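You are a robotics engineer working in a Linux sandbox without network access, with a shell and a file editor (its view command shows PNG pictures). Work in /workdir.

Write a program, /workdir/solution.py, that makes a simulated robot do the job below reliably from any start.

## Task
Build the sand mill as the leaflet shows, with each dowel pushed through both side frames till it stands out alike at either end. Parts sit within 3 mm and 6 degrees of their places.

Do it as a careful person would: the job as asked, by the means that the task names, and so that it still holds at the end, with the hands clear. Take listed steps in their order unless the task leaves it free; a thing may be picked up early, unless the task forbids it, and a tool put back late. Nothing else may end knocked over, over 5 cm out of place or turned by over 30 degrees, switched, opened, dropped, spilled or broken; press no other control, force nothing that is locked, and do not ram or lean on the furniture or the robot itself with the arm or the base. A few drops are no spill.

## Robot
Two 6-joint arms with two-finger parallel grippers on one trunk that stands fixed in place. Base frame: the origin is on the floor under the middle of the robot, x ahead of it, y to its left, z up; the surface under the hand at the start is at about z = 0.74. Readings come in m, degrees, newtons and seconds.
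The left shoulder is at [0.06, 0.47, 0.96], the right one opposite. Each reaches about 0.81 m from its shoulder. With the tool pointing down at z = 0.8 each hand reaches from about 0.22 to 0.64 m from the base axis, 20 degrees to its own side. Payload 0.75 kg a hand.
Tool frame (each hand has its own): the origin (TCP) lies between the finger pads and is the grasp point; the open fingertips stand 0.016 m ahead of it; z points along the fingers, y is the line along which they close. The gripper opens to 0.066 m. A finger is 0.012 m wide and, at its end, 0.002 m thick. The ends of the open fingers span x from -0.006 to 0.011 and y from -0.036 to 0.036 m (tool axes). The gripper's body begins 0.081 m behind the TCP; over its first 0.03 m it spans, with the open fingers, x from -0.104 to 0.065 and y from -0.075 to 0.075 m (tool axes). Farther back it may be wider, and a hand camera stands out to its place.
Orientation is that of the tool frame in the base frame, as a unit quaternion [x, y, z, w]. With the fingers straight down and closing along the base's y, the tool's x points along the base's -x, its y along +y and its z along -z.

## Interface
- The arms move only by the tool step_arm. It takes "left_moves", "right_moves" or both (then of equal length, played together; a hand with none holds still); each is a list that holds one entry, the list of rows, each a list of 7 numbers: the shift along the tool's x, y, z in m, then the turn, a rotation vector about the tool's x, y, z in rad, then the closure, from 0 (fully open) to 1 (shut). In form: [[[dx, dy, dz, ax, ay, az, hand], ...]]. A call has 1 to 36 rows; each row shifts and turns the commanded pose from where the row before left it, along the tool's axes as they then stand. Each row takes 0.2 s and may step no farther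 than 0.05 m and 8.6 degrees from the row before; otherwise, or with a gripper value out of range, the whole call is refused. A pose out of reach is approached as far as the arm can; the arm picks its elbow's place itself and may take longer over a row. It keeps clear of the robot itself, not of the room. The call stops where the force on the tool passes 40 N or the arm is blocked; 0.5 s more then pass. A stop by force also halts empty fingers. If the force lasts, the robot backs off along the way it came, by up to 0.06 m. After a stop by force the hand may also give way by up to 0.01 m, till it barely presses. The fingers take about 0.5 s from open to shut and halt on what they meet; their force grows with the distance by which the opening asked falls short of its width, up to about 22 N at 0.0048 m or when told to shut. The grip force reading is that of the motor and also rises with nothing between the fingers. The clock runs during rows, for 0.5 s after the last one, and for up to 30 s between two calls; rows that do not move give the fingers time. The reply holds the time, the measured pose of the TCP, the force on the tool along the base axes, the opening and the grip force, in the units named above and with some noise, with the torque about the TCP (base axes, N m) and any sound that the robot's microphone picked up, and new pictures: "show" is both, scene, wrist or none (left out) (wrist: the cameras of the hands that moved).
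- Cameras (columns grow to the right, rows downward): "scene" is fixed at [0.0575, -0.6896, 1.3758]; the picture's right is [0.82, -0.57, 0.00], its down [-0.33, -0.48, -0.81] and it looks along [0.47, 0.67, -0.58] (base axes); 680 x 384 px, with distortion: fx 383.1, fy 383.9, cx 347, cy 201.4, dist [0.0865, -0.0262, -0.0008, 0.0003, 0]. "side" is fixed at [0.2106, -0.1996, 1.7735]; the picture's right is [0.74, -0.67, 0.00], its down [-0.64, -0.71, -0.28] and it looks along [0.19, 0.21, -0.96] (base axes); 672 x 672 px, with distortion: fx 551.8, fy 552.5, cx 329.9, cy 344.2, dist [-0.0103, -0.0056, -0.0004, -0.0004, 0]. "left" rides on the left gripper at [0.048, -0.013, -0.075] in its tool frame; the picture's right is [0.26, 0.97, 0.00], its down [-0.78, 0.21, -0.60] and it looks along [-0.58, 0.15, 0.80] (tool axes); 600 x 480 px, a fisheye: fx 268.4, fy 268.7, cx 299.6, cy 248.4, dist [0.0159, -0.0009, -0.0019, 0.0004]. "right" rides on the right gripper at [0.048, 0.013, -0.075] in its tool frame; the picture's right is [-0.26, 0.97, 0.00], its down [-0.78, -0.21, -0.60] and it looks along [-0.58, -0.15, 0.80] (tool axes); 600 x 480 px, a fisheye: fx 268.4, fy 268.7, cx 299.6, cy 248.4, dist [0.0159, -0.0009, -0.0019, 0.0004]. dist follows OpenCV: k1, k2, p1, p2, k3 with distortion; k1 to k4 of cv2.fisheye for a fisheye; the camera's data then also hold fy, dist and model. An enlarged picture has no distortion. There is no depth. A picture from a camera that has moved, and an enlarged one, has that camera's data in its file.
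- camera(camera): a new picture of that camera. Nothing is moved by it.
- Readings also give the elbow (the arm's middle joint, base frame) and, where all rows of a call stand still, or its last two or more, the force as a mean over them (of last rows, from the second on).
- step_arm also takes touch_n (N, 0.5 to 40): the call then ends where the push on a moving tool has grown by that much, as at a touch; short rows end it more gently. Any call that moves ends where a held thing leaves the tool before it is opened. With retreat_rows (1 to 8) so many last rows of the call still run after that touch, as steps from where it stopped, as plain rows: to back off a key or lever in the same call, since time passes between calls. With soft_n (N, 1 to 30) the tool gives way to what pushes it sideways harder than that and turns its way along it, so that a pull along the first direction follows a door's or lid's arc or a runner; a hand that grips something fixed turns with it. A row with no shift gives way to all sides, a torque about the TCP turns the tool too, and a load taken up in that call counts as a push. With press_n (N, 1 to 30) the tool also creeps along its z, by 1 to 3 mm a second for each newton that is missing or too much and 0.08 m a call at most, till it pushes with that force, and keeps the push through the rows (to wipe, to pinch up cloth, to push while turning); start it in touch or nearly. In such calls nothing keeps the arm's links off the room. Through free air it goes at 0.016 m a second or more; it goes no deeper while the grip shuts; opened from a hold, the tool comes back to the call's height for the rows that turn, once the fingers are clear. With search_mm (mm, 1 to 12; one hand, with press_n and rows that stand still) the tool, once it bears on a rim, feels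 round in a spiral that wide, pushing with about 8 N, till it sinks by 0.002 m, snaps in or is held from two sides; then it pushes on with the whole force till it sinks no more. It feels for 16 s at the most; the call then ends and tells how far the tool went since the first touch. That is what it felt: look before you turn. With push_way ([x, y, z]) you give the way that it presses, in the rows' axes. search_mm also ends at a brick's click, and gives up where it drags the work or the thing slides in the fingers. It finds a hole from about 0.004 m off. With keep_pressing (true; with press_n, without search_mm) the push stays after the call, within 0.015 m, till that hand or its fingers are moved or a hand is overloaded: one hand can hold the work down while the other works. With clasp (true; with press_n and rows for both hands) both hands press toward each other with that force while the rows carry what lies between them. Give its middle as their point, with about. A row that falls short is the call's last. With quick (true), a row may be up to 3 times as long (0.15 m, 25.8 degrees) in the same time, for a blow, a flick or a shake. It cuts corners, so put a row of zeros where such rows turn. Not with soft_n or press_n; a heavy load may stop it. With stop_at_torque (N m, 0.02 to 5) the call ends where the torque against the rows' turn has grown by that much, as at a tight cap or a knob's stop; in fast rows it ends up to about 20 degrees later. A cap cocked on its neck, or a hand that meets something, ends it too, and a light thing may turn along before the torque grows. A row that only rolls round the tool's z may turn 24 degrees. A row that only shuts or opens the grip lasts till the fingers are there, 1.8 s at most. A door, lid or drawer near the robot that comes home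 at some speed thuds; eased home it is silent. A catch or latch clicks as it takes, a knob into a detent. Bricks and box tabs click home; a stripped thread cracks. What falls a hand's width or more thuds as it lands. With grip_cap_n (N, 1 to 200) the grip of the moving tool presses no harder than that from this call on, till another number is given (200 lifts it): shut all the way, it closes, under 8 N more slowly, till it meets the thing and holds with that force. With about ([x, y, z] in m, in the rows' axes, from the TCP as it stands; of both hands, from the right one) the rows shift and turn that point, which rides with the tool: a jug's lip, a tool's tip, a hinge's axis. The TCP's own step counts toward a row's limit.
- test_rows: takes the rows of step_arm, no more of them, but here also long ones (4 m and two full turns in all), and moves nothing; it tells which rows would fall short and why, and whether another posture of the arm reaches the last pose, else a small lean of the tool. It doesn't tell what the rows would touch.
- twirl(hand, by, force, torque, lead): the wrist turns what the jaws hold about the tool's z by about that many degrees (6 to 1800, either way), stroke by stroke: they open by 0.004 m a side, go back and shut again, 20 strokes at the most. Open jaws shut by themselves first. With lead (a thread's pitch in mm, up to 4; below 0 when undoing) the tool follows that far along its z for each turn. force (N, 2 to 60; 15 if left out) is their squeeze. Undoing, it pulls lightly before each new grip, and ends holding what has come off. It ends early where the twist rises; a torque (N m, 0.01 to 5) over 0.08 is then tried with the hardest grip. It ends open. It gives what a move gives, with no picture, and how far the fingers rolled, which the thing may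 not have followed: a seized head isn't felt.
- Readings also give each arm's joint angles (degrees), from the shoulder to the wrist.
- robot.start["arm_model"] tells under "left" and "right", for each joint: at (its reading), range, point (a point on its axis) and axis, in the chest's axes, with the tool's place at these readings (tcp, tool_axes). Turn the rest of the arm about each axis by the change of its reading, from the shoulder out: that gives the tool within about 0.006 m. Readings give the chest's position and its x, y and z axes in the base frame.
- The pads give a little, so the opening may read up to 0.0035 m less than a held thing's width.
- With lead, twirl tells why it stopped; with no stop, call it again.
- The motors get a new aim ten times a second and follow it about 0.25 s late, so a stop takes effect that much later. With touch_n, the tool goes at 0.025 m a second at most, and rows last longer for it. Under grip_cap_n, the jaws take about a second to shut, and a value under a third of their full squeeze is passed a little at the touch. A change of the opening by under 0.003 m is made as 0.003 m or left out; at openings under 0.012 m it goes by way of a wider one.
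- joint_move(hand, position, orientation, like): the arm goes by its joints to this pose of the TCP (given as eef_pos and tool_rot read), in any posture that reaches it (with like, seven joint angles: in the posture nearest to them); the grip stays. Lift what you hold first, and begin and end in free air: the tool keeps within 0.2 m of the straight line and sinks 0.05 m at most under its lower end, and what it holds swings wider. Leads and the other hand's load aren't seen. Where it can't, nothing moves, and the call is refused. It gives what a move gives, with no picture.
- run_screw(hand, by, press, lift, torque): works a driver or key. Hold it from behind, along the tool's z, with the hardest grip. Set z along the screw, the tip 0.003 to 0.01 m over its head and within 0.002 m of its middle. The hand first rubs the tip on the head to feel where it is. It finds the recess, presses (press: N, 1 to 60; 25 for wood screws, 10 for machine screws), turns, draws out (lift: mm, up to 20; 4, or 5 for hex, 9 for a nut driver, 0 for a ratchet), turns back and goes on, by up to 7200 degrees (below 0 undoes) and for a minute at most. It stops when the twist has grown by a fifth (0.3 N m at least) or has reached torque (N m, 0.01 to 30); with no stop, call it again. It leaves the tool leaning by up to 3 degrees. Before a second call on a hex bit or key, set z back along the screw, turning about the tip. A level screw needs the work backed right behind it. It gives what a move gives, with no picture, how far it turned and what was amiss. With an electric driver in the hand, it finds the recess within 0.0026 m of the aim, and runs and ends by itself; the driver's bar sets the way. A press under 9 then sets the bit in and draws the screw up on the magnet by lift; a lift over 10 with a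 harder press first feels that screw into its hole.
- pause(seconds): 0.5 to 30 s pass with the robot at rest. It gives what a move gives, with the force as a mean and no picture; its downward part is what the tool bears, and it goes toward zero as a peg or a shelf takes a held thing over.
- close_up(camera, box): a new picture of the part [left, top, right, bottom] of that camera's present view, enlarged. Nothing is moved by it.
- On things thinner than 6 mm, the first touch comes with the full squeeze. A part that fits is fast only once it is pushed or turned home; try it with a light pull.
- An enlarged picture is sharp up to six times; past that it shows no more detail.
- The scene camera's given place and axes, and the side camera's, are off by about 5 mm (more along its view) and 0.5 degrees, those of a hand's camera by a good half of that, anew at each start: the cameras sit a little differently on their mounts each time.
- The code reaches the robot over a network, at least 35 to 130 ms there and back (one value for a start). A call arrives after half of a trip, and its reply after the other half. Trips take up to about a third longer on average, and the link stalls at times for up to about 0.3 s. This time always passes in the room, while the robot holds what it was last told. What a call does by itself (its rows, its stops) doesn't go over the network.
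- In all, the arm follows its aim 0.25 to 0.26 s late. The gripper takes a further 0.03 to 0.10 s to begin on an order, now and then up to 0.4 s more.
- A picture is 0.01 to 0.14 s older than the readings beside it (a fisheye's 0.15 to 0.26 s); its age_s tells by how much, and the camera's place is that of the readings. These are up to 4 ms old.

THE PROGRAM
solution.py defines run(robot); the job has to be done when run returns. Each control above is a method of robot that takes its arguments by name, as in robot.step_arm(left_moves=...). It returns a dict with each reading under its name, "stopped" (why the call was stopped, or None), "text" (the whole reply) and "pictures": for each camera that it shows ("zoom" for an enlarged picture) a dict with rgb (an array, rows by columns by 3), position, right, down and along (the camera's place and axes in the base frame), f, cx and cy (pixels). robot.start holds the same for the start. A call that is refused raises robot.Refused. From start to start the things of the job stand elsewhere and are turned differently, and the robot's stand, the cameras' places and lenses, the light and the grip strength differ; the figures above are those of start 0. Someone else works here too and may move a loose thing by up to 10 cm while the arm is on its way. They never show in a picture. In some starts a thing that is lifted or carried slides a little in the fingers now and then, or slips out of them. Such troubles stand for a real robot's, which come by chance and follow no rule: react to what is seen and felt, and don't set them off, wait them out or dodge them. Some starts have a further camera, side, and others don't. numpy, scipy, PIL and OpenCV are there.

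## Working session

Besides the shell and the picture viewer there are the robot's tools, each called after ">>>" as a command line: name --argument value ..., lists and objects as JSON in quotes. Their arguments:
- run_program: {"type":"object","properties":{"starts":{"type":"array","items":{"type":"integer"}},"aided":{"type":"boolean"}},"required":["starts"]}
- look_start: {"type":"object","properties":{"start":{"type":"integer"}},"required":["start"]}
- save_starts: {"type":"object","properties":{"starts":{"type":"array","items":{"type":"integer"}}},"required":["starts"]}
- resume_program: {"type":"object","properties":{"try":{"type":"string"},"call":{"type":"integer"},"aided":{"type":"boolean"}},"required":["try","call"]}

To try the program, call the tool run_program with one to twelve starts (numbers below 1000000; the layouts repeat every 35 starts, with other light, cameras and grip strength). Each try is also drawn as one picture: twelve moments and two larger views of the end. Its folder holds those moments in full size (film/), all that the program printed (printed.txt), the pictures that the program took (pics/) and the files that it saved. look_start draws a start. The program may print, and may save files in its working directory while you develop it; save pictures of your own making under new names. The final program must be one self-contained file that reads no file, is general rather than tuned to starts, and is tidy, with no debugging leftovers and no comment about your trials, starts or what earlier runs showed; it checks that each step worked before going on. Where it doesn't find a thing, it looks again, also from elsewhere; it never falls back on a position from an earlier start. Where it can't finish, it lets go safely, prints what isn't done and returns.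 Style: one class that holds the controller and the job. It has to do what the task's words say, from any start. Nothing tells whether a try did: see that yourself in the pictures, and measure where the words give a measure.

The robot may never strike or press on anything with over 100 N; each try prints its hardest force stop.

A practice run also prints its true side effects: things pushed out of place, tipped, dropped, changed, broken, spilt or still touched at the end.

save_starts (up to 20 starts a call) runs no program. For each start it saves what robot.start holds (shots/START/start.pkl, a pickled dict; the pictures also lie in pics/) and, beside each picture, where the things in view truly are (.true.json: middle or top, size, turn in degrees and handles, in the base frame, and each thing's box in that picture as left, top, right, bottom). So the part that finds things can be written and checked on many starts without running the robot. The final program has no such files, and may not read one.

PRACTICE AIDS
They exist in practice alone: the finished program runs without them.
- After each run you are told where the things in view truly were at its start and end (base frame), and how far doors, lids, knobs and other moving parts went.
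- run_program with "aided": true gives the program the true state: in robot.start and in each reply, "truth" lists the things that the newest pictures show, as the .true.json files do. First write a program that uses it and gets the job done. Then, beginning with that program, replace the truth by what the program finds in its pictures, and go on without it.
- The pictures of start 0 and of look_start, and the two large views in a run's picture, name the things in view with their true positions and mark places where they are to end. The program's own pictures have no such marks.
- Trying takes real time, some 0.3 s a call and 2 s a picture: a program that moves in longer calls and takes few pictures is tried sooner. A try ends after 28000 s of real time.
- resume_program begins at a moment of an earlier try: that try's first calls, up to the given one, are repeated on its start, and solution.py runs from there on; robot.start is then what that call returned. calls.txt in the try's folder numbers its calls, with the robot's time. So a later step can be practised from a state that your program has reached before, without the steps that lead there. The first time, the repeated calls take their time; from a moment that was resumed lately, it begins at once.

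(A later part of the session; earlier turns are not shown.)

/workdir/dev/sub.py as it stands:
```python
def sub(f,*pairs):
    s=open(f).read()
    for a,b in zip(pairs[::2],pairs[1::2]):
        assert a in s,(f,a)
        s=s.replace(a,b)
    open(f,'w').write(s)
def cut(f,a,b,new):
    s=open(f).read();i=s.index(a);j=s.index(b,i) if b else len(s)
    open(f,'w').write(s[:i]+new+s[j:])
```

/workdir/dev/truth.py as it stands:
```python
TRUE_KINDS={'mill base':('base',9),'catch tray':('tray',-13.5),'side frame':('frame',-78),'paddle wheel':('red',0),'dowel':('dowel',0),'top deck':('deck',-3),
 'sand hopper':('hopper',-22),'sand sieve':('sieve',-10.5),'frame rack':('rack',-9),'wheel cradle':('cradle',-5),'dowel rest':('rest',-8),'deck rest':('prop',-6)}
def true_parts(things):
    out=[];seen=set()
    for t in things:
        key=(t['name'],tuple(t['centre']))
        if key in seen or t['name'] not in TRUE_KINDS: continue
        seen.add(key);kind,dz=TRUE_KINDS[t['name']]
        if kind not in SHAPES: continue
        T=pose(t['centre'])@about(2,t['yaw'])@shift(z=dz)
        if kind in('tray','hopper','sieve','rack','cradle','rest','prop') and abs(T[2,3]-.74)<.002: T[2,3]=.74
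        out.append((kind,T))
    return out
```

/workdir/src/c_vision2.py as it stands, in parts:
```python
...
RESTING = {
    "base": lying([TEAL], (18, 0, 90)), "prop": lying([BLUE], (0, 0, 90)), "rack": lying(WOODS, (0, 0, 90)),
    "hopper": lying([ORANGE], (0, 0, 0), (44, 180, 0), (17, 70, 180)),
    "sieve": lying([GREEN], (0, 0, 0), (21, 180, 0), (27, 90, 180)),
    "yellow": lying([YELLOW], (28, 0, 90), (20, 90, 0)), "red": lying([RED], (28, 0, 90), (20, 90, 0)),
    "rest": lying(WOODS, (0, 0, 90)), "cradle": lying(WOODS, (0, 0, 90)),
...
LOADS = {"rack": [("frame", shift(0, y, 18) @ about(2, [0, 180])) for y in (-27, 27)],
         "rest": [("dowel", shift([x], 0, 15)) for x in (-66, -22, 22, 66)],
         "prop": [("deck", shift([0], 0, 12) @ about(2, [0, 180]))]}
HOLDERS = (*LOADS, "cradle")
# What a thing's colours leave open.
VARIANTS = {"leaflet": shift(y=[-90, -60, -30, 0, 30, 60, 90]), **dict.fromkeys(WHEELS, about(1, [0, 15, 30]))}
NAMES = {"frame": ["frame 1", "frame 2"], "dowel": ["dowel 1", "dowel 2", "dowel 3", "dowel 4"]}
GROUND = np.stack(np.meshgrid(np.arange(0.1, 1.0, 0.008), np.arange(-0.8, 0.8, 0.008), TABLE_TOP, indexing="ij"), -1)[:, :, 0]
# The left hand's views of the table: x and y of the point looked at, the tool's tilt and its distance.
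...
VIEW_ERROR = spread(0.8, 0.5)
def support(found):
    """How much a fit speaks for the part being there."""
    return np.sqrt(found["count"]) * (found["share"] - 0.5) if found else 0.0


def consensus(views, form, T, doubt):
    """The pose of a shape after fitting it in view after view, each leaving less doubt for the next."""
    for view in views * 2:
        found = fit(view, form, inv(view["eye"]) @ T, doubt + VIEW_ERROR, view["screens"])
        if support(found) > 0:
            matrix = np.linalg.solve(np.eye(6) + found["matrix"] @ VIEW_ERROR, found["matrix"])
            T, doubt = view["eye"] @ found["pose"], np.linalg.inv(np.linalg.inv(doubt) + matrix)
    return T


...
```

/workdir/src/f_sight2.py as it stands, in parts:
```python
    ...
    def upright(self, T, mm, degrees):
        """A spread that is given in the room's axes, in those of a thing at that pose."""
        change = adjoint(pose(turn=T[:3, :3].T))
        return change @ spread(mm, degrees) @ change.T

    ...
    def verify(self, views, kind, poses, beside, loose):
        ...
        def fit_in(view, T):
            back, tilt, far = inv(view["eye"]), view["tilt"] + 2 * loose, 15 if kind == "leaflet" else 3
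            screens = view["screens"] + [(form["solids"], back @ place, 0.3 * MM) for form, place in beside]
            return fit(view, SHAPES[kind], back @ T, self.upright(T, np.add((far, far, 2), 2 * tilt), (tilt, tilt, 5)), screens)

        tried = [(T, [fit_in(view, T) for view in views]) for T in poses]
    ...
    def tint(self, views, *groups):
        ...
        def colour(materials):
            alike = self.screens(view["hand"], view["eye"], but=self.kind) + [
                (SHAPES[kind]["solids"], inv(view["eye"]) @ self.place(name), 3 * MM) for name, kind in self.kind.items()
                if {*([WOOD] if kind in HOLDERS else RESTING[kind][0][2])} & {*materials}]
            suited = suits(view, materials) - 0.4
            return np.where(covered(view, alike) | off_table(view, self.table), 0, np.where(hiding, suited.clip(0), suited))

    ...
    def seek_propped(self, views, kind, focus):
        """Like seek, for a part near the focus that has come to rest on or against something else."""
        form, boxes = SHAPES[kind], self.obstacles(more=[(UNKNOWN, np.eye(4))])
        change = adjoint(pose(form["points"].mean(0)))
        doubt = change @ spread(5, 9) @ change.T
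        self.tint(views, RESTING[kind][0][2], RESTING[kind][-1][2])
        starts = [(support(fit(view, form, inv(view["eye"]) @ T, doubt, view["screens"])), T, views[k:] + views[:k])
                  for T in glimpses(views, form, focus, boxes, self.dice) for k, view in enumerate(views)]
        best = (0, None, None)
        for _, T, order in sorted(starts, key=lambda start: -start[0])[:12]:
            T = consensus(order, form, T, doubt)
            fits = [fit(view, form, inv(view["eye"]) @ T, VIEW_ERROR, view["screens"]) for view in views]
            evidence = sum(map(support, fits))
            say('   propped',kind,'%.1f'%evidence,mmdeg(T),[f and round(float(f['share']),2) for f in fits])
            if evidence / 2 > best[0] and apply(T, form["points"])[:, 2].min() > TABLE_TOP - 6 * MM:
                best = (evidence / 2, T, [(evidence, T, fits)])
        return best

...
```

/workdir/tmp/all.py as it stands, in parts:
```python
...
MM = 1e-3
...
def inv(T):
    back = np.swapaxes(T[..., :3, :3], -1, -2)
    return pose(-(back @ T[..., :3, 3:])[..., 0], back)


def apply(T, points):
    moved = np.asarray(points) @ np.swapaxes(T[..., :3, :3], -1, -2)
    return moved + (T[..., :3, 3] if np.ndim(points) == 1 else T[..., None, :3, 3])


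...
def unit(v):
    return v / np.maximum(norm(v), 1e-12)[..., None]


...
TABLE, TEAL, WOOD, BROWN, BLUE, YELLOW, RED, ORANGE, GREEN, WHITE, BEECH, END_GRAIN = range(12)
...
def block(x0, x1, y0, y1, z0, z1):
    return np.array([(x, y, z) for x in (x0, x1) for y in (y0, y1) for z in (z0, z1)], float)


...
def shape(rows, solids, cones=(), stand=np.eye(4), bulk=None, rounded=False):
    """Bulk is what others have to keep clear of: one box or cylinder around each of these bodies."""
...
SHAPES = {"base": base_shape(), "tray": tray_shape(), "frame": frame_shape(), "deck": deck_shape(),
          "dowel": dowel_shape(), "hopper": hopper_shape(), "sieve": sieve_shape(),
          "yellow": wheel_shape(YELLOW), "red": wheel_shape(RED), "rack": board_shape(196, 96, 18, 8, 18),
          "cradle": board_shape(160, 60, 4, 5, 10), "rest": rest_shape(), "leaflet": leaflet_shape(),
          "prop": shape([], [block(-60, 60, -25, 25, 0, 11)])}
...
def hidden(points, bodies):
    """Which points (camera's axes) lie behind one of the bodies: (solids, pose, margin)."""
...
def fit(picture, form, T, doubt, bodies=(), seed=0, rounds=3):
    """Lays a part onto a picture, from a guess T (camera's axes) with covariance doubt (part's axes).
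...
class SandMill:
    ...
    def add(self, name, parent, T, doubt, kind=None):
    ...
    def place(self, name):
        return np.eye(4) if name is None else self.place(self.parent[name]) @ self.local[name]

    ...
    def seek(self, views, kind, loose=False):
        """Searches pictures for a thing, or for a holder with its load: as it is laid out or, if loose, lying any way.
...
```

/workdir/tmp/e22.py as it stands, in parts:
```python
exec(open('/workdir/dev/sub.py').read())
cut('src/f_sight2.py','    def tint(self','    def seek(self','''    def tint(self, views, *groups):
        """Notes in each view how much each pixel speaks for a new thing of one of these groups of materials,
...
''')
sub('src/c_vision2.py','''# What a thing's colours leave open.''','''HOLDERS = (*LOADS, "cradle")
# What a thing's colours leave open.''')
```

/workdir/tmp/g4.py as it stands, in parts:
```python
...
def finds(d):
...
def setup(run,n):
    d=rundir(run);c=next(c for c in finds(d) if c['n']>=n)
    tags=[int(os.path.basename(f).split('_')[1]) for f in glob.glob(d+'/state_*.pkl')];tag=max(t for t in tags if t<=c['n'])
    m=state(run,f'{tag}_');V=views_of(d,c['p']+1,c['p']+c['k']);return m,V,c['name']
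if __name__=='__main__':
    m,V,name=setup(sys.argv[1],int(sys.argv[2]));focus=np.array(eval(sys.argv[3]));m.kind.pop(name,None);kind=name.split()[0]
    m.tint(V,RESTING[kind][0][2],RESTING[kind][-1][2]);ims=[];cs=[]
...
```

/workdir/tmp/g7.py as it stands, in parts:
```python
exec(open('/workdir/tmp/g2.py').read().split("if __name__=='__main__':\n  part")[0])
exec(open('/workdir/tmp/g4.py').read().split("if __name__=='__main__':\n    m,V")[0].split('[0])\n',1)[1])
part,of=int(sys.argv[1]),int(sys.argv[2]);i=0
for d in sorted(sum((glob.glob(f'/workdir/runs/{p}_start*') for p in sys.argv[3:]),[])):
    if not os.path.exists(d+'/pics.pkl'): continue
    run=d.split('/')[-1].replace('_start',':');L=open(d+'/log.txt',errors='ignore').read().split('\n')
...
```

```bash
cd /workdir && cat > tmp/g9.py <<'E'
exec(open('/workdir/tmp/g4.py').read().split("if __name__=='__main__':\n    m,V")[0]);say=lambda *a:None
part,of=int(sys.argv[1]),int(sys.argv[2]);i=0
for d in sorted(sum((glob.glob(f'/workdir/runs/{p}_start*') for p in sys.argv[3:]),[])):
    if not os.path.exists(d+'/pics.pkl'): continue
    run=d.split('/')[-1].replace('_start',':')
    for c in finds(d):
        if c['name'].startswith('dowel'): continue
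        i+=1
        if i%of!=part: continue
        try: m,V,name=setup(run,c['n'])
        except Exception as e: print(run,c['n'],'skip',e);continue
        if not V: continue
        e,T,ch=m.seek(V,'dowel',True)
        print(run,c['n'],name,len(V),round(float(e),1),e>.5 and (np.round(T[:3,3]/MM),np.round((inv(m.place('rest'))@T)[:3,3]/MM)),e>.5 and [f and (round(float(f['share']),2),f['count']) for f in ch[0][2]],flush=True)
E
export OMP_NUM_THREADS=1 OPENBLAS_NUM_THREADS=1; (python3 tmp/g9.py 0 2 067 069 073 074 > tmp/o1.txt 2>&1 &) ; timeout 500 python3 tmp/g9.py 1 2 067 069 073 074 2>&1 | sed 's/array//g'; sleep 10; cat tmp/o1.txt | sed 's/array//g'
```

```text
067:93 328 yellow 4 3.1 (([ 332., -350.,  762.]), ([-72., -10.,  22.])) [(0.71, 114), (0.83, 114), (0.78, 99), (0.65, 113)]
067:95 49 red 2 0.8 (([ 299., -238.,  762.]), ([26., -6., 22.])) [(0.87, 69), (0.63, 112)]
067:95 145 red 2 0.5 (([397.,  75., 755.]), ([-285.,   89.,   15.])) [(0.68, 93), (0.74, 31)]
067:96 306 yellow 4 3.0 (([ 237., -284.,  762.]), ([-28.,   6.,  22.])) [(0.86, 112), (0.89, 58), (0.92, 94), (0.92, 52)]
067:96 1501 hopper 2 0.0 False False
069:105 67 base 2 1.1 (([ 344., -184.,  762.]), ([-25.,  -1.,  22.])) [(0.78, 113), (0.84, 116)]
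069:107 1214 base 6 0.4 False False
073:1017 191 red 2 0.3 False False
073:1018 511 red 2 1.5 (([ 272., -252.,  762.]), ([-30., -11.,  22.])) [None, (0.89, 114)]
074:1022 571 deck 2 0.0 False False
074:1023 35 red 6 2.4 (([ 349., -226.,  762.]), ([ 68., -12.,  22.])) [None, None, (0.81, 113), (0.89, 17), (0.8, 65), None]
074:1023 328 yellow 2 0.4 False False
074:1024 82 tray 2 0.6 (([373., -69., 755.]), ([205., -30.,  15.])) [(0.58, 114), (0.73, 113)]
074:1024 521 red 4 3.4 (([ 326., -294.,  762.]), ([-24.,   3.,  22.])) [(0.89, 114), (0.87, 117), (0.77, 66), (0.79, 112)]
074:1025 128 tray 2 0.7 (([ 322., -117.,  762.]), ([-287.,   40.,   22.])) [(0.7, 84), (0.76, 93)]
074:1025 319 frame 2 2 0.0 False False
074:1025 474 yellow 4 0.5 (([ 258., -350.,  755.]), ([-54., -22.,  15.])) [(0.44, 105), (0.68, 108), (0.54, 114), (0.67, 99)]
074:1026 37 hopper 2 0.7 (([288., -93., 762.]), ([-90.,  18.,  22.])) [(0.64, 19), (0.77, 18)]
074:1026 242 frame 2 2 0.1 False False
074:1026 287 yellow 2 0.5 False False
074:1026 568 red 6 1.4 (([ 255., -149.,  762.]), ([-36., -18.,  21.])) [None, None, None, None, (0.82, 18), (0.75, 118)]
074:1026 815 deck 2 0.0 False False
074:1027 36 base 2 0.2 False False
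074:1027 1101 hopper 2 0.1 False False
074:1027 1222 sieve 2 0.0 False False
074:1028 229 yellow 2 0.3 False False
074:1029 173 frame 1 2 1.2 (([535., 317., 762.]), ([-560.,  189.,   22.])) [(0.73, 113), (0.77, 112)]
067:93 389 sieve 2 0.5 False False
067:95 108 red 2 0.0 False False
067:95 577 red 2 0.4 False False
067:96 750 deck 2 0.3 False False
069:100 642 deck 2 0.2 False False
069:106 70 red 2 0.3 False False
073:1017 149 frame 1 6 0.4 False False
073:1018 238 yellow 2 0.0 False False
073:1018 662 deck 6 1.7 (([ 305., -294.,  762.]), ([20., 12., 22.])) [(0.82, 33), (0.36, 75), (0.86, 115), None, (0.49, 74), None]
074:1022 1039 hopper 2 0.1 False False
074:1023 81 base 2 0.7 (([ 348., -227.,  762.]), ([ 67., -10.,  22.])) [(0.66, 69), (0.8, 113)]
074:1023 1247 hopper 2 0.0 False False
074:1024 173 frame 1 2 0.0 False False
074:1025 48 red 2 0.4 False False
074:1025 208 frame 1 6 0.1 False False
074:1025 423 yellow 2 0.0 False False
074:1025 1209 hopper 2 0.1 False False
074:1026 141 frame 1 6 0.6 (([512., 444., 745.]), ([-598.,  297.,    5.])) [(0.93, 51), None, None, None, None, None]
074:1026 275 frame 2 2 0.1 False False
074:1026 531 red 2 0.7 (([ 289., -210.,  762.]), ([28.,  9., 22.])) [(0.87, 114), (0.87, 25)]
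074:1026 620 red 2 0.0 False False
074:1026 845 deck 2 1.3 (([ 258., -143.,  762.]), ([-41., -15.,  21.])) [(0.84, 112), None]
074:1027 733 deck 2 0.0 False False
074:1027 1182 sieve 2 0.0 False False
074:1028 146 frame 2 2 0.9 (([537., 341., 762.]), ([ 445., -204.,   21.])) [(0.74, 27), (0.64, 113)]
074:1028 530 red 6 3.7 (([357., -92., 762.]), ([25., -0., 22.])) [(0.71, 61), (0.77, 54), None, (0.86, 112), None, (0.88, 114)]
```

```bash
cd /workdir && cat > tmp/e23.py <<'E'
exec(open('/workdir/dev/sub.py').read())
sub('src/c_vision2.py','''def consensus(views''','''def new_fit(view, form, T, doubt, beside=()):
    """Fits a shape near a pose in the room, beside these shapes; None if it slides onto a known part of its kind."""
    back = inv(view["eye"])
    found = fit(view, form, back @ T, doubt, view["screens"] + [(other["solids"], back @ at, 0.3 * MM) for other, at in beside])
    twins = [(solids, at, 5 * MM) for solids, at, _ in view["screens"] if solids is form["solids"]]
    return None if found and hidden(2 * unit(apply(found["pose"], form["points"])), twins).mean() > 0.8 else found


def consensus(views''','''found = fit(view, form, inv(view["eye"]) @ T, doubt + VIEW_ERROR, view["screens"])''','''found = new_fit(view, form, T, doubt + VIEW_ERROR)''')
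sub('src/f_sight2.py','''            back, tilt, far = inv(view["eye"]), view["tilt"] + 2 * loose, 15 if kind == "leaflet" else 3
            screens = view["screens"] + [(form["solids"], back @ place, 0.3 * MM) for form, place in beside]
            return fit(view, SHAPES[kind], back @ T, self.upright(T, np.add((far, far, 2), 2 * tilt), (tilt, tilt, 5)), screens)
''','''            tilt, far = view["tilt"] + 2 * loose, 15 if kind == "leaflet" else 3
            return new_fit(view, SHAPES[kind], T, self.upright(T, np.add((far, far, 2), 2 * tilt), (tilt, tilt, 5)), beside)
''','''support(fit(view, form, inv(view["eye"]) @ T, doubt, view["screens"]))''','''support(new_fit(view, form, T, doubt))''',
'''[fit(view, form, inv(view["eye"]) @ T, VIEW_ERROR, view["screens"]) for view in views]''','''[new_fit(view, form, T, VIEW_ERROR) for view in views]''')
E
python3 tmp/e23.py; export OMP_NUM_THREADS=1 OPENBLAS_NUM_THREADS=1; (python3 tmp/g9.py 0 2 067 069 073 074 > tmp/o1.txt 2>&1 &) ; timeout 500 python3 tmp/g9.py 1 2 067 069 073 074 2>&1 | sed 's/array//g' | grep -v "False False"; sleep 10; cat tmp/o1.txt | sed 's/array//g'| grep -v "False False"
```

```text
067:93 328 yellow 4 1.8 (([ 329., -244.,  762.]), ([30., 19., 22.])) [(0.64, 114), (0.73, 55), (0.73, 114), (0.69, 24)]
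067:95 145 red 2 0.5 (([397.,  75., 755.]), ([-285.,   89.,   15.])) [(0.68, 93), (0.74, 31)]
073:1018 511 red 2 1.5 (([ 272., -252.,  762.]), ([-30., -11.,  22.])) [None, (0.89, 114)]
074:1024 82 tray 2 0.6 (([373., -69., 755.]), ([205., -30.,  15.])) [(0.58, 114), (0.73, 113)]
074:1025 128 tray 2 0.7 (([ 322., -117.,  762.]), ([-287.,   40.,   22.])) [(0.7, 84), (0.76, 93)]
074:1025 474 yellow 4 0.5 (([ 258., -350.,  755.]), ([-54., -22.,  15.])) [(0.44, 105), (0.68, 108), (0.54, 114), (0.67, 99)]
074:1026 568 red 6 1.4 (([ 255., -149.,  762.]), ([-36., -18.,  21.])) [None, None, None, None, (0.82, 18), (0.75, 118)]
074:1029 173 frame 1 2 1.2 (([535., 317., 762.]), ([-560.,  189.,   22.])) [(0.73, 113), (0.77, 112)]
073:1018 662 deck 6 1.0 (([ 257., -244.,  762.]), ([-42., -21.,  22.])) [(0.65, 68), None, (0.68, 113), None, (0.66, 118), (0.47, 103)]
074:1023 81 base 2 0.6 (([ 324., -283.,  762.]), ([14., 20., 22.])) [(0.66, 81), (0.59, 98)]
074:1026 141 frame 1 6 0.6 (([512., 444., 745.]), ([-598.,  297.,    5.])) [(0.93, 51), None, None, None, None, None]
074:1026 845 deck 2 1.3 (([ 258., -143.,  762.]), ([-41., -15.,  21.])) [(0.84, 112), None]
074:1028 146 frame 2 2 0.9 (([537., 341., 762.]), ([ 445., -204.,   21.])) [(0.74, 27), (0.64, 113)]
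```

```bash
cd /workdir && cat > tmp/e24.py <<'E'
exec(open('/workdir/dev/sub.py').read())
sub('src/c_vision2.py','''HOLDERS = (*LOADS, "cradle")
''','''HOLDERS = (*LOADS, "cradle")
# The shapes in which each thing shows a colour that is searched for. In some lights the rest's rails look like dowels.
LOOKS = {kind: [(SHAPES[kind], [WOOD] if kind in HOLDERS else ways[0][2])] for kind, ways in RESTING.items()}
LOOKS["rest"].append((shape([], [block(-88, 88, y, y + 2, 0, 12) for y in (-28, 26)]), [BEECH]))
''')
sub('src/f_sight2.py','''                (SHAPES[kind]["solids"], inv(view["eye"]) @ self.place(name), 3 * MM) for name, kind in self.kind.items()
                if {*([WOOD] if kind in HOLDERS else RESTING[kind][0][2])} & {*materials}]''','''                (form["solids"], inv(view["eye"]) @ self.place(name), 3 * MM) for name, kind in self.kind.items()
                for form, shown in LOOKS[kind] if {*shown} & {*materials}]''')
E
python3 tmp/e24.py; export OMP_NUM_THREADS=1 OPENBLAS_NUM_THREADS=1; (python3 tmp/g9.py 0 1 067 069 073 074 > tmp/o1.txt 2>&1 &) ; timeout 560 python3 tmp/g7.py 0 1 067 069 073 074 2>&1 | sed 's/array//g' ; sleep 10; cat tmp/o1.txt | sed 's/array//g'| grep -v "False False"; wc -l tmp/o1.txt
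```

```text
067:92 757 2 [3.4] (([ 353., -272.,  752.]), ([ 0.88, -0.47, -0.03])) [(0.78, 0.69, 113), (0.8, 0.67, 114)]
067:97 260 2 [5.0] (([445., 141., 743.]), ([0.52, 0.85, 0.  ])) [(0.9, 0.9, 113), (0.87, 0.83, 119)]
067:97 861 2 [2.7] (([ 234., -242.,  757.]), ([0.9 , 0.43, 0.04])) [(0.85, 0.78, 81), (0.92, 0.87, 93)]
069:104 454 2 [3.5] (([473., -44., 746.]), ([0.13, 0.99, 0.01])) [(0.87, 0.83, 116), (0.81, 0.77, 76)]
069:105 642 2 [3.6] (([538., 187., 766.]), ([0.44, 0.89, 0.11])) [(0.91, 0.87, 113), (0.9, 0.82, 51)]
069:107 1192 6 [0.4, 0.0, 0.0, ('P', 0.0)] False False
073:1019 308 2 [3.3] (([442.,  58., 747.]), ([-0.98,  0.21, -0.06])) [(0.76, 0.67, 46), (0.88, 0.66, 111)]
074:1022 643 2 [4.2] (([ 340., -189.,  736.]), ([-0.8,  0.6, -0. ])) [(0.87, 0.73, 111), (0.92, 0.92, 89)]
074:1023 264 2 [4.1] (([ 384., -151.,  745.]), ([-1.  , -0.09,  0.  ])) [(0.82, 0.82, 115), (0.83, 0.81, 113)]
074:1023 525 6 [3.7] (([ 345., -259.,  759.]), ([-1.  ,  0.01, -0.  ])) [(0.84, 0.84, 113), (0.88, 0.87, 114)]
074:1023 579 6 [1.9] (([ 345., -254.,  757.]), ([-1.  , -0.01,  0.01])) [(0.8, 0.74, 46), (0.87, 0.75, 44)]
074:1023 871 2 [2.5] (([ 399., -312.,  752.]), ([-1.  , -0.07,  0.  ])) [(0.76, 0.74, 92), (0.82, 0.7, 109)]
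074:1023 1044 2 [2.8] (([ 344., -260.,  759.]), ([1.  , 0.  , 0.03])) [(0.89, 0.87, 74), (0.84, 0.81, 57)]
074:1025 652 2 [3.1] (([ 364., -359.,  749.]), ([-0.98,  0.18, -0.02])) [(0.82, 0.78, 113), (0.77, 0.74, 90)]
074:1028 325 2 [4.2] (([416., -94., 748.]), ([-0.56,  0.82, -0.05])) [(0.84, 0.68, 115), (0.88, 0.74, 114)]
074:1028 624 2 [2.2] (([ 430., -120.,  744.]), ([0.06, 1.  , 0.01])) [(0.8, 0.76, 113), (0.87, 0.86, 20)]
074:1028 1036 6 [0.0, 0.0, 0.3, ('P', 0.0)] False False
074:1028 1107 6 [0.0, 0.0, 0.0, ('P', 0.0)] False False
074:1028 1191 6 [0.0, 0.1, 0.2, ('P', 1.1)] (([440., -76., 796.]), ([ 0.03, -0.91, -0.41])) [(0.9, 0.86, 32), None, None, None, None, None]
074:1028 1247 6 [0.0, 0.0, 0.0, ('P', 0.0)] False False
074:1028 1299 6 [0.0, 0.0, 0.0, ('P', 0.0)] False False
074:1028 1353 6 [0.0, 0.0, 0.0, ('P', 1.1)] (([369., 342., 745.]), ([ 0.38,  0.92, -0.07])) [(0.54, 0.48, 114), (0.55, 0.49, 112), (0.49, 0.43, 113), (0.49, 0.36, 87), (0.46, 0.43, 113), (0.68, 0.55, 126)]
074:1028 1406 4 [0.4, 0.4, ('P', 1.3)] (([366., 340., 761.]), ([-0.36, -0.93,  0.03])) [(0.58, 0.55, 114), (0.59, 0.56, 112), (0.57, 0.53, 114), (0.49, 0.33, 94)]
074:1029 330 6 [3.0] (([ 327., -265.,  765.]), ([0.82, 0.57, 0.  ])) [(0.81, 0.64, 114), (0.87, 0.7, 112)]
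067:95 145 red 2 0.5 (([397.,  75., 755.]), ([-285.,   89.,   15.])) [(0.68, 93), (0.74, 31)]
074:1024 82 tray 2 0.6 (([365., -67., 755.]), ([207., -22.,  15.])) [(0.57, 114), (0.77, 114)]
074:1025 128 tray 2 0.6 (([ 328., -129.,  755.]), ([-275.,   46.,   15.])) [(0.73, 82), (0.87, 51)]
074:1026 141 frame 1 6 0.6 (([511., 453., 745.]), ([-608.,  297.,    5.])) [(0.93, 51), None, None, None, None, None]
074:1026 287 yellow 2 0.5 (([ 392., -187.,  762.]), ([ 16., 111.,  22.])) [(0.81, 18), (0.66, 39)]
074:1028 146 frame 2 2 0.9 (([537., 341., 762.]), ([ 445., -204.,   21.])) [(0.74, 27), (0.64, 113)]
074:1029 173 frame 1 2 1.2 (([535., 317., 762.]), ([-560.,  189.,   22.])) [(0.73, 113), (0.77, 112)]
53 tmp/o1.txt
```

```bash
cd /workdir && grep -h "SETBACK" runs/0[4-7]*_start*/log.txt 2>/dev/null | grep -v "start102[2-9]" | sed 's/.*SETBACK (.\([^,]*\),.*/\1/' | sed 's/row [0-9]*//; s/ [1-4]\b//' | cut -c1-70 | sort | uniq -c | sort -rn | head -30; grep -h "Setback" runs/07[12]_start*/printed.txt | sort | uniq -c | sort -rn; grep -n "SETBACK\|INJECT\|LANDED\|FOUND\|hand_over\|lay_down\|put_aside\|\] pick" runs/074_start1022/log.txt | cut -c1-220 | sed -n 14,80p
```

```text
     78 the dowel doesn't go through"
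     30 the arm stopped: the held thing left the tool'
     16 it found no way there; nothing moved'
     14 the arm stopped in  (right hand): the held thing left the tool; the co
     14 the arm stopped in  (left hand): the held thing left the tool; the com
     13 the red isn't where it was"
     10 the dowel isn't where it was"
      8 the deck is out of reach'
      7 the left arm fell short'
      6 the base isn't where it was"
      5 the right arm is too short'
      5 the dowel doesn't go home"
      4 the deck can't be passed on"
      3 the yellow isn't where it was"
      3 the tray doesn't sit in its place"
      3 the sieve isn't where it was"
      3 the deck isn't where it was"
      2 the red didn't stay where it was put"
      2 the mill doesn't come straight"
      2 the frame isn't where it was"
      2 the dowel has missed its wheel'
      2 a small move leads out of reach'
      1 the yellow didn't stay where it was put"
      1 the tray isn't where it was"
      1 the tray didn't go in"
      1 the left hand can't steady the frames"
      1 the frame didn't go in"
      1 the fingers missed the yellow'
      1 the fingers missed the dowel'
      1 the end of the dowel is out of reach'
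      2 Setback: the yellow wheel didn't go in
      2 Setback: the yellow isn't where it was
      2 Setback: the base isn't where it was
      1 Setback: the tray isn't where it was
      1 Setback: the tray didn't go in
      1 Setback: the left arm fell short
      1 Setback: the fingers missed the tray
      1 Setback: the deck isn't where it was
      1 Setback: the deck has slipped
      1 Setback: the arm stopped in row 6 (left hand): the held thing left the tool; the commanded pose is now the measured one
      1 Setback: the arm stopped in row 17 (left hand): the held thing left the tool; the commanded pose is now the measured one
233:[20 32s] FOUND leaflet [672.8  55.9 753.9  -0.1   1.7  -3.8] 12.8
250:[20 32s] FOUND tray [265.5 183.3 740.2   0.    0.   77.3] 4.3
278:[26 78s] pick left base 3
301:[48 115s] pick left tray 8
365:[95 175s] pick left frame 1 2
428:[140 239s] pick left frame 2 2
511:[189 328s] pick left dowel 4 6
523:[202 356s] hand_over left
543:[220 383s] pick left yellow 0
924:[357 560s] put_aside red left
927:[357 560s] pick right red 0
945:[377 591s] pick left dowel 3 16
958:[390 614s] hand_over left
976:[406 637s] pick left red 0
1375:[551 815s] pick right deck 6
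1386:[563 838s] SETBACK ('the deck lies badly in the fingers',) ['assemble', 'g', 'g', 'seat', 'turn_costs'] 
1394:[564 840s] hand_over right
1396:[564 840s] SETBACK ("the deck can't be passed on",) ['assemble', 'g', 'g', 'seat', 'g', 'fetch', 'g', 'hand_over'] 
1404:[565 848s] hand_over right
1406:[565 848s] SETBACK ("the deck can't be passed on",) ['assemble', 'g', 'g', 'seat', 'g', 'fetch', 'g', 'hand_over'] 
1411:[566 856s] put_aside deck
1414:[566 856s] hand_over right
1415:[566 856s] lay_down right
1430:[575 886s] FOUND deck [ 566.5 -419.1  740.4   -0.4    0.4 -112. ] 11.3
1463:[585 906s] pick right deck 64
1541:[627 959s] pick right dowel 2 6
1552:[639 978s] hand_over right
1554:[639 978s] INJECT drop dowel 2 right [ 380. -197.  865.] near ['pin', 'hand_over']
1556:[640 984s] LANDED ([0.336, 0.03, 0.812], 79) ([0.286, 0.028, 0.852], 34) ([0.338, -0.197, 0.747], 81) ([0.268, -0.254, 0.755], 8) ([0.267, -0.187, 0.748], 0)
1558:[640 984s] SETBACK ('the arm stopped: the held thing left the tool',) ['assemble', 'g', 'g', 'pin', 'g', 'fetch', 'g', 'hand_over', 'g', 'go', 'travel', 'follow', 'send2', 'send', 'send'] 
1579:[648 996s] FOUND dowel 2 [ 340.5 -192.7  747.5   -4.1   -2.7   52.5] 7.4
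1650:[670 1025s] pick right dowel 2 6
1660:[681 1044s] hand_over right
1673:[697 1070s] hand_over left
2062:[819 1217s] pick right dowel 1 6
2075:[832 1243s] hand_over right
2571:[1019 1476s] pick left hopper 1
2582:[1033 1498s] INJECT drop hopper left [312.  43. 957.] near ['seat']
2584:[1034 1502s] LANDED ([0.283, 0.282, 0.763], 68)
2586:[1034 1502s] SETBACK ('the arm stopped: the held thing left the tool',) ['assemble', 'g', 'g', 'seat', 'g', 'go', 'travel', 'follow', 'send2', 'send', 'send'] 
2609:[1044 1517s] FOUND hopper [296.8 272.  758.6  41.8 -65.1 -99.6] 8.1
2725:[1092 1577s] pick left hopper 8
2806:[1140 1630s] pick left sieve 3
```

```bash
cd /workdir; sed -n '/^def begin/,$p' dev/harness.py; cat dev/build.py; awk 'length>130{print FILENAME": "FNR": "length}' src/*.py | while read l; do f=${l%%:*}; n=$(echo $l | cut -d: -f2); sed -n "${n}p" $f | grep -qv "say(" && echo $l; done; grep -n "^36[4-9]\|^37[0-2]" runs/074_start1029/calls.txt | cut -c1-150
```

```text
def begin(robot):
    global SPY
    SPY=Spy(robot);SPY.dog(robot.start.get('truth') or [])
    if robot.start['t']>0:
        d,SPY.n,tag=pickle.load(open(open('/workdir/tmp/resume.txt').read().strip(),'rb'))
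        m=SandMill.__new__(SandMill);m.shunned={h:[] for h in HANDS};m.__dict__.update(d);m.robot=SPY;m.take(robot.start)
        return m,tag
    return SandMill(SPY),None
def steps(m,tag,todo):
    names=[n for n,_ in todo]
    try:
        for n,f in todo[names.index(tag)+1 if tag else 0:]:
            f();save(m,n)
    except Exception as e:
        print('FAILED',repr(e));say(traceback.format_exc())
    pickle.dump(MATCHES,open('matches.pkl','wb'));pickle.dump(SERVO,open('servo.pkl','wb'))
def truth_init(m):
    import tools_layout
    d=os.getcwd();os.chdir('/workdir');P=true_parts(tools_layout.things(int(d.split('start')[-1].split('_')[0])%35));os.chdir(d);n={}
    for kind,T in P:
        n[kind]=n.get(kind,0)+1
        m.add(kind+(f' {n[kind]}' if kind in('frame','dowel','red') else ''),None,T,spread((1,1,.3),(.3,.3,1)),kind)

def status(m):
    B=inv(m.place('base'));out=[]
    for n,k in m.kind.items():
        if m.carried_by(m.parent[n],'base'):
            T=B@m.place(n);out.append(f"{n} {np.round(T[:3,3]/MM,1)}"+(f" lean {-np.degrees(T[1,2]):.1f}" if k=='frame' else ''))
    say('STATUS',*out)
    if 'truth' not in m.robot.start: return
    t=m.robot.camera(camera='scene').get('truth') or [];b=[x for x in t if x['name']=='mill base']
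    if b:
        Bt=inv(pose(b[0]['centre'])@about(2,b[0]['yaw'])@shift(z=9))
        say('TRUTH',*[f"{x['name'][-5:]} {np.round(apply(Bt,x['centre'])/MM)}"+(f" t{x['tilt']}" if 'frame' in x['name'] else '') for x in t if x is not b[0] and 'tray' not in x['name'] and np.abs(apply(Bt,x['centre'])[:2]).max()<.08])

def fed(m,hand,stalls,lags,left):
    name,wheel=m.held(hand),m.held(OTHER[hand]);G=m.fitted[name]();w=G[:3,1];s=np.cross(w,Z);s*=np.sign(s[0]);A=np.array([s,w,Z]);D=m.place(name)
    f=lambda v:'['+' '.join('%.1f'%x for x in v)+']'
    near=sorted(m.frames,key=lambda n:m.place(n)[:3,3]@w);sg=np.sign(w@m.place('base')[:3,1])
    say('   FED',stalls,lags,'left %.1f'%left,'d',f(A@(D-G)[:3,3]/MM),f((A@D[:3,1])[::2]/DEG),'w',wheel and f(A@(m.place(wheel)-G)[:3,3]/MM),'l',f([m.lean(n)*sg for n in near]),'b',f(mmdeg(m.place('base'))[[0,1,5]]),'s',*[f(m.surplus[h]/DEG) for h in (hand,OTHER[hand]) if h in m.surplus],lifted(m,near[0]))
def lifted(m,frame):
    f=next((x for x in MATCHES[::-1][:8] if x['name']==frame and x['out']),None)
    return f and 'up %.1f tip %.1f'%tuple(mmdeg(inv(f['guess'])@f['pose'])[[2,4]])
"""build.py [extra dev file]: concatenates src/*.py (and an experiment that overrides run) into solution.py"""
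import sys,glob
s=''.join(open(f).read() for f in sorted(glob.glob('/workdir/src/*.py')))
for f in sys.argv[1:]: s+='\n\n'+open(f).read()
open('/workdir/solution.py','w').write(s)
compile(s,'solution.py','exec');print(len(s.splitlines()),'lines')
src/b_shapes.py: 149: 132
src/c_vision2.py: 201: 136
src/e_core.py: 236: 132
src/h_handle.py: 204: 136
src/h_handle.py: 217: 132
src/i_job.py: 172: 139
364:364 581.8 s step_arm
365:365 581.9 s camera
366:366 584.3 s step_arm
367:367 584.3 s camera
368:368 593.8 s step_arm
369:369 593.8 s camera
370:370 597.2 s step_arm
371:371 597.3 s camera
372:372 601.5 s step_arm
```

```bash
cd /workdir && for p in "b_shapes 149" "c_vision2 201" "e_core 236" "h_handle 204" "h_handle 217" "i_job 172"; do set -- $p; sed -n "$2p" src/$1.py; done; sed -n 1,75p src/e_core.py; sed -n 41,60p src/g_plan.py; grep -n "def worst_dowel" -A8 src/i_job.py;  grep -n "def worst_lean" -A6 src/i_job.py; grep -n "def settle" -A25 src/i_job.py
```

```text
    pieces = [(-55, 55, 17, 27), (-55, 55, -27, -17), (-55, -29, -17, 17), (1, 55, -17, 17), (55, 93, -35, 35), (-93, -55, -35, 35)]
        spreads = np.einsum("kni,knj->kij", points - tries[:, None, :3, 3], points - tries[:, None, :3, 3]).reshape(-1, 9) / len(inside)
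        """Leaves a hand commanded to that pose on the base, so that it resists a push instead of settling where it is pushed to."""
        x, y, turns = np.meshgrid(np.arange(240, 640, 25), np.arange(-500, 501, 25), np.arange(0, 2 * turn + 1, 30)[:-1 if turn else 1])
            costs[some] += self.efforts(taker, tools[some], HOLDS[kind]["width"][0], 0, self.obstacles(but=[name]), LIFT * Z).min(1)
        middles = sorted((inv(goal) @ self.place(name) @ shift(z=(inv(self.place(name)) @ goal)[2, 3] / MM))[1, 3] for name in self.frames)


# ---------------------------------------------------------------- the controller and the job

MODEL_ERROR = spread(0.15, 0.12)
CLEARANCE, LIFT = 22 * MM, 30 * MM
# Ever bolder searches for a route: waypoints, loss of room at an end, its gain with distance, clearance, risk to a load.
ROUTE_ROUNDS = ((70, 2 * MM, 0.15, CLEARANCE, 4), (140, 2 * MM, 0.08, 18 * MM, 5), (220, 3 * MM, 0.03, 14 * MM, 30))
EVIDENCE = 0.6


class Setback(Exception):
    """A step didn't go as planned. The message may be followed by the name of a part that has to be looked for."""


class Failure(Exception):
    """The job can't be finished."""


class SandMill:
    def __init__(self, robot):
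        self.robot = robot
        self.dice = np.random.default_rng(0)
        self.parent, self.local, self.block, self.kind = {}, {}, {}, {}
        self.cover = np.zeros((0, 0))
        self.q, self.opening, self.offsets = {}, {}, {}
        self.aim, self.closure, self.resting = {}, {}, {}
        self.adrift, self.firm, self.surplus, self.shunned = {*HANDS}, {}, {}, {hand: [] for hand in HANDS}
        self.shoulder, self.table_tone, self.lens = {}, {}, {}
        self.hold, self.gripped, self.lost = {}, {}, set()
        self.frames, self.dowels, self.fitted = [], [], {}
        self.site, self.holder, self.first_side, self.reserved = None, None, 1, []
        self.table, self.surveyed = ConvexHull(GROUND.reshape(-1, 3)[:, :2]).equations, False
        start = robot.start
        for hand in HANDS:
            picture = start["pictures"][hand]
            axes = Rotation.from_matrix(np.array([picture[k] for k in ("right", "down", "along")]).T).as_matrix()
            shoulder = np.add(start["chest position"], start["arm_model"][hand]["point"][1])
            self.shoulder[hand], self.offsets[hand], self.lens[hand] = shoulder, np.zeros(6), picture
            self.add(hand + " stand", None, pose(shoulder), spread(4, 0.4))
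            self.add(hand + " arm", hand + " stand", np.eye(4), np.diag(([0.5, 0.5, 0.5, 2, 1.5, 2] * np.array(DEG)) ** 2))
            self.add(hand, hand + " arm", np.eye(4), spread(0.35, 0.1))
            self.q[hand] = self.posture(start, hand)
            mount = inv(pose(shoulder) @ forward(self.q[hand])) @ pose(picture["position"], axes)
            self.add(hand + " camera", hand, mount, spread((2.5, 2.5, 3.5), 0.35))
            self.aim[hand], self.closure[hand], self.resting[hand] = aims_for(self.q[hand], 0), 0.0, self.q[hand]
        self.take(start)

    # ------------------------------------------------------------ what is known
    # Stands, arms, hands, cameras and parts form a tree of poses. Each has six numbers in the filter:
    # a small motion in its own axes or, for an arm, the errors of its six joints.

    def add(self, name, parent, T, doubt, kind=None):
        if name not in self.block:
            self.block[name] = slice(len(self.cover), len(self.cover) + 6)
            self.cover = np.pad(self.cover, (0, 6))
        block = self.block[name]
        self.cover[block], self.cover[:, block] = 0, 0
        self.cover[block, block] = doubt
        self.parent[name], self.local[name] = parent, T
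        if kind:
            self.kind[name] = kind

    def place(self, name):
        return np.eye(4) if name is None else self.place(self.parent[name]) @ self.local[name]

    def rates(self, name, seen_from=None):
        """How the pose of one thing, seen from another, changes with the numbers in the filter."""
        if name is None:
            return np.zeros((6, len(self.cover)))
        rates = adjoint(inv(self.local[name])) @ self.rates(self.parent[name])
        rates[:, self.block[name]] = jacobian(self.q[name[:-4]]) if name.endswith(" arm") else np.eye(6)
        if seen_from:
            rates -= adjoint(inv(self.place(name)) @ self.place(seen_from)) @ self.rates(seen_from)
        return rates
    def load_risk(self, hand, q):
        """What it would cost if a load slipped in these postures: from high up, by the table's edge, or onto the mill."""
        name = self.held(hand)
        if name is None:
            return np.zeros(q.shape[:-1])
        points = apply(self.tool(hand, q) @ self.local[name], SHAPES[self.kind[name]]["points"].mean(0))
        edge = (points[..., :2] @ self.table[:, :2].T + self.table[:, 2]).max(-1)
        risk = 4 * np.clip(1 + edge / 0.1, 0, 2) ** 2 + np.maximum(points[..., 2] - TABLE_TOP, 0) * (20 if name in WHEELS else 8)
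        if self.fitted:
            beside = (np.abs(apply(inv(self.place("base")), points)[..., :2]) - [0.1, 0.055]).max(-1)
            risk += 3 * np.clip(1 - beside / 0.05, 0, 1)
        return risk

    def waypoints(self, hand, ends, count):
        """Postures that a way between two might lead by: near either one, or somewhere between them."""
        tools = self.tool(hand, ends)
        up, back = np.array([(25, 0), (50, 0), (90, 0), (150, 0), (0, 50), (50, 70)]).T[..., None]
        near = (shift(z=up) @ tools @ shift(z=-back)).reshape(-1, 4, 4)
        share = np.clip(self.dice.uniform(-0.4, 1.4, (2, count, 1)), 0, 1)
        mixed = ends[0] + share[0] * (ends[1] - ends[0])
416:    def worst_dowel(self):
417-        """How many millimetres the dowel is off its place that is the farthest off, and its name."""
418-        return max(((abs(self.to_go(name)), name) for name in self.dowels if name in self.fitted), default=(0, None))
419-
420-    def vagueness(self, name):
421-        """How far, in millimetres, a fitted part's ends may be from where they are thought to be in the mill."""
422-        kind = self.kind[name]
423-        scale = np.repeat([1, norm(SHAPES[kind]["points"]).max()], 3)
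424-        if HOLDS[kind]["axis"] is not None:
413:    def worst_lean(self):
414-        return max(map(self.lean, self.frames), key=abs) if {*NAMES["frame"]} <= {*self.fitted} else 0
415-
416-    def worst_dowel(self):
417-        """How many millimetres the dowel is off its place that is the farthest off, and its name."""
418-        return max(((abs(self.to_go(name)), name) for name in self.dowels if name in self.fitted), default=(0, None))
419-
550:    def settle(self):
551-        """Sees to it that the frames stand upright and the dowels stand out alike."""
552-        stuck = set()
553-        for attempt in range(10):
554-            self.examine(*(name for name in self.fitted if name in (*self.frames, *self.dowels, "deck")))
555-            status(self)
556-            off, dowel = self.worst_dowel()
557-            allowed = 2.0 if "hopper" in self.fitted or attempt > 4 else 1.4
558-            if off > 23 or off > 4 and attempt % 4 == 3 or off > 2 and dowel in stuck:
559-                stuck.discard(dowel)
560-                self.resume(dowel)
561-            elif abs(self.worst_lean()) > (0.9 if "deck" in self.fitted and attempt < 3 else 1.3):
562-                way = np.sign(self.worst_lean()) * self.place("base")[:3, 1]
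563-                hand = min(HANDS, key=lambda h: self.brace_plan(h, way)[0])
564-                splayed = dowel and np.ptp([self.lean(name) for name in self.frames]) > 1.5 and attempt % 3 == 1
565-                self.brace(hand, way, beyond=8 if splayed and "deck" not in self.fitted else 0)
566-                self.unbrace(hand, way)
567-            elif off < allowed:
568-                return
569-            elif self.gauge(dowel) > allowed and not self.nudge(dowel):
570-                stuck.add(dowel)
571-        raise Setback("the mill doesn't come straight")
572-
573-    def pin(self, dowel, hole):
574-        """Pushes a dowel through the tabs above the deck."""
575-        def target():
```

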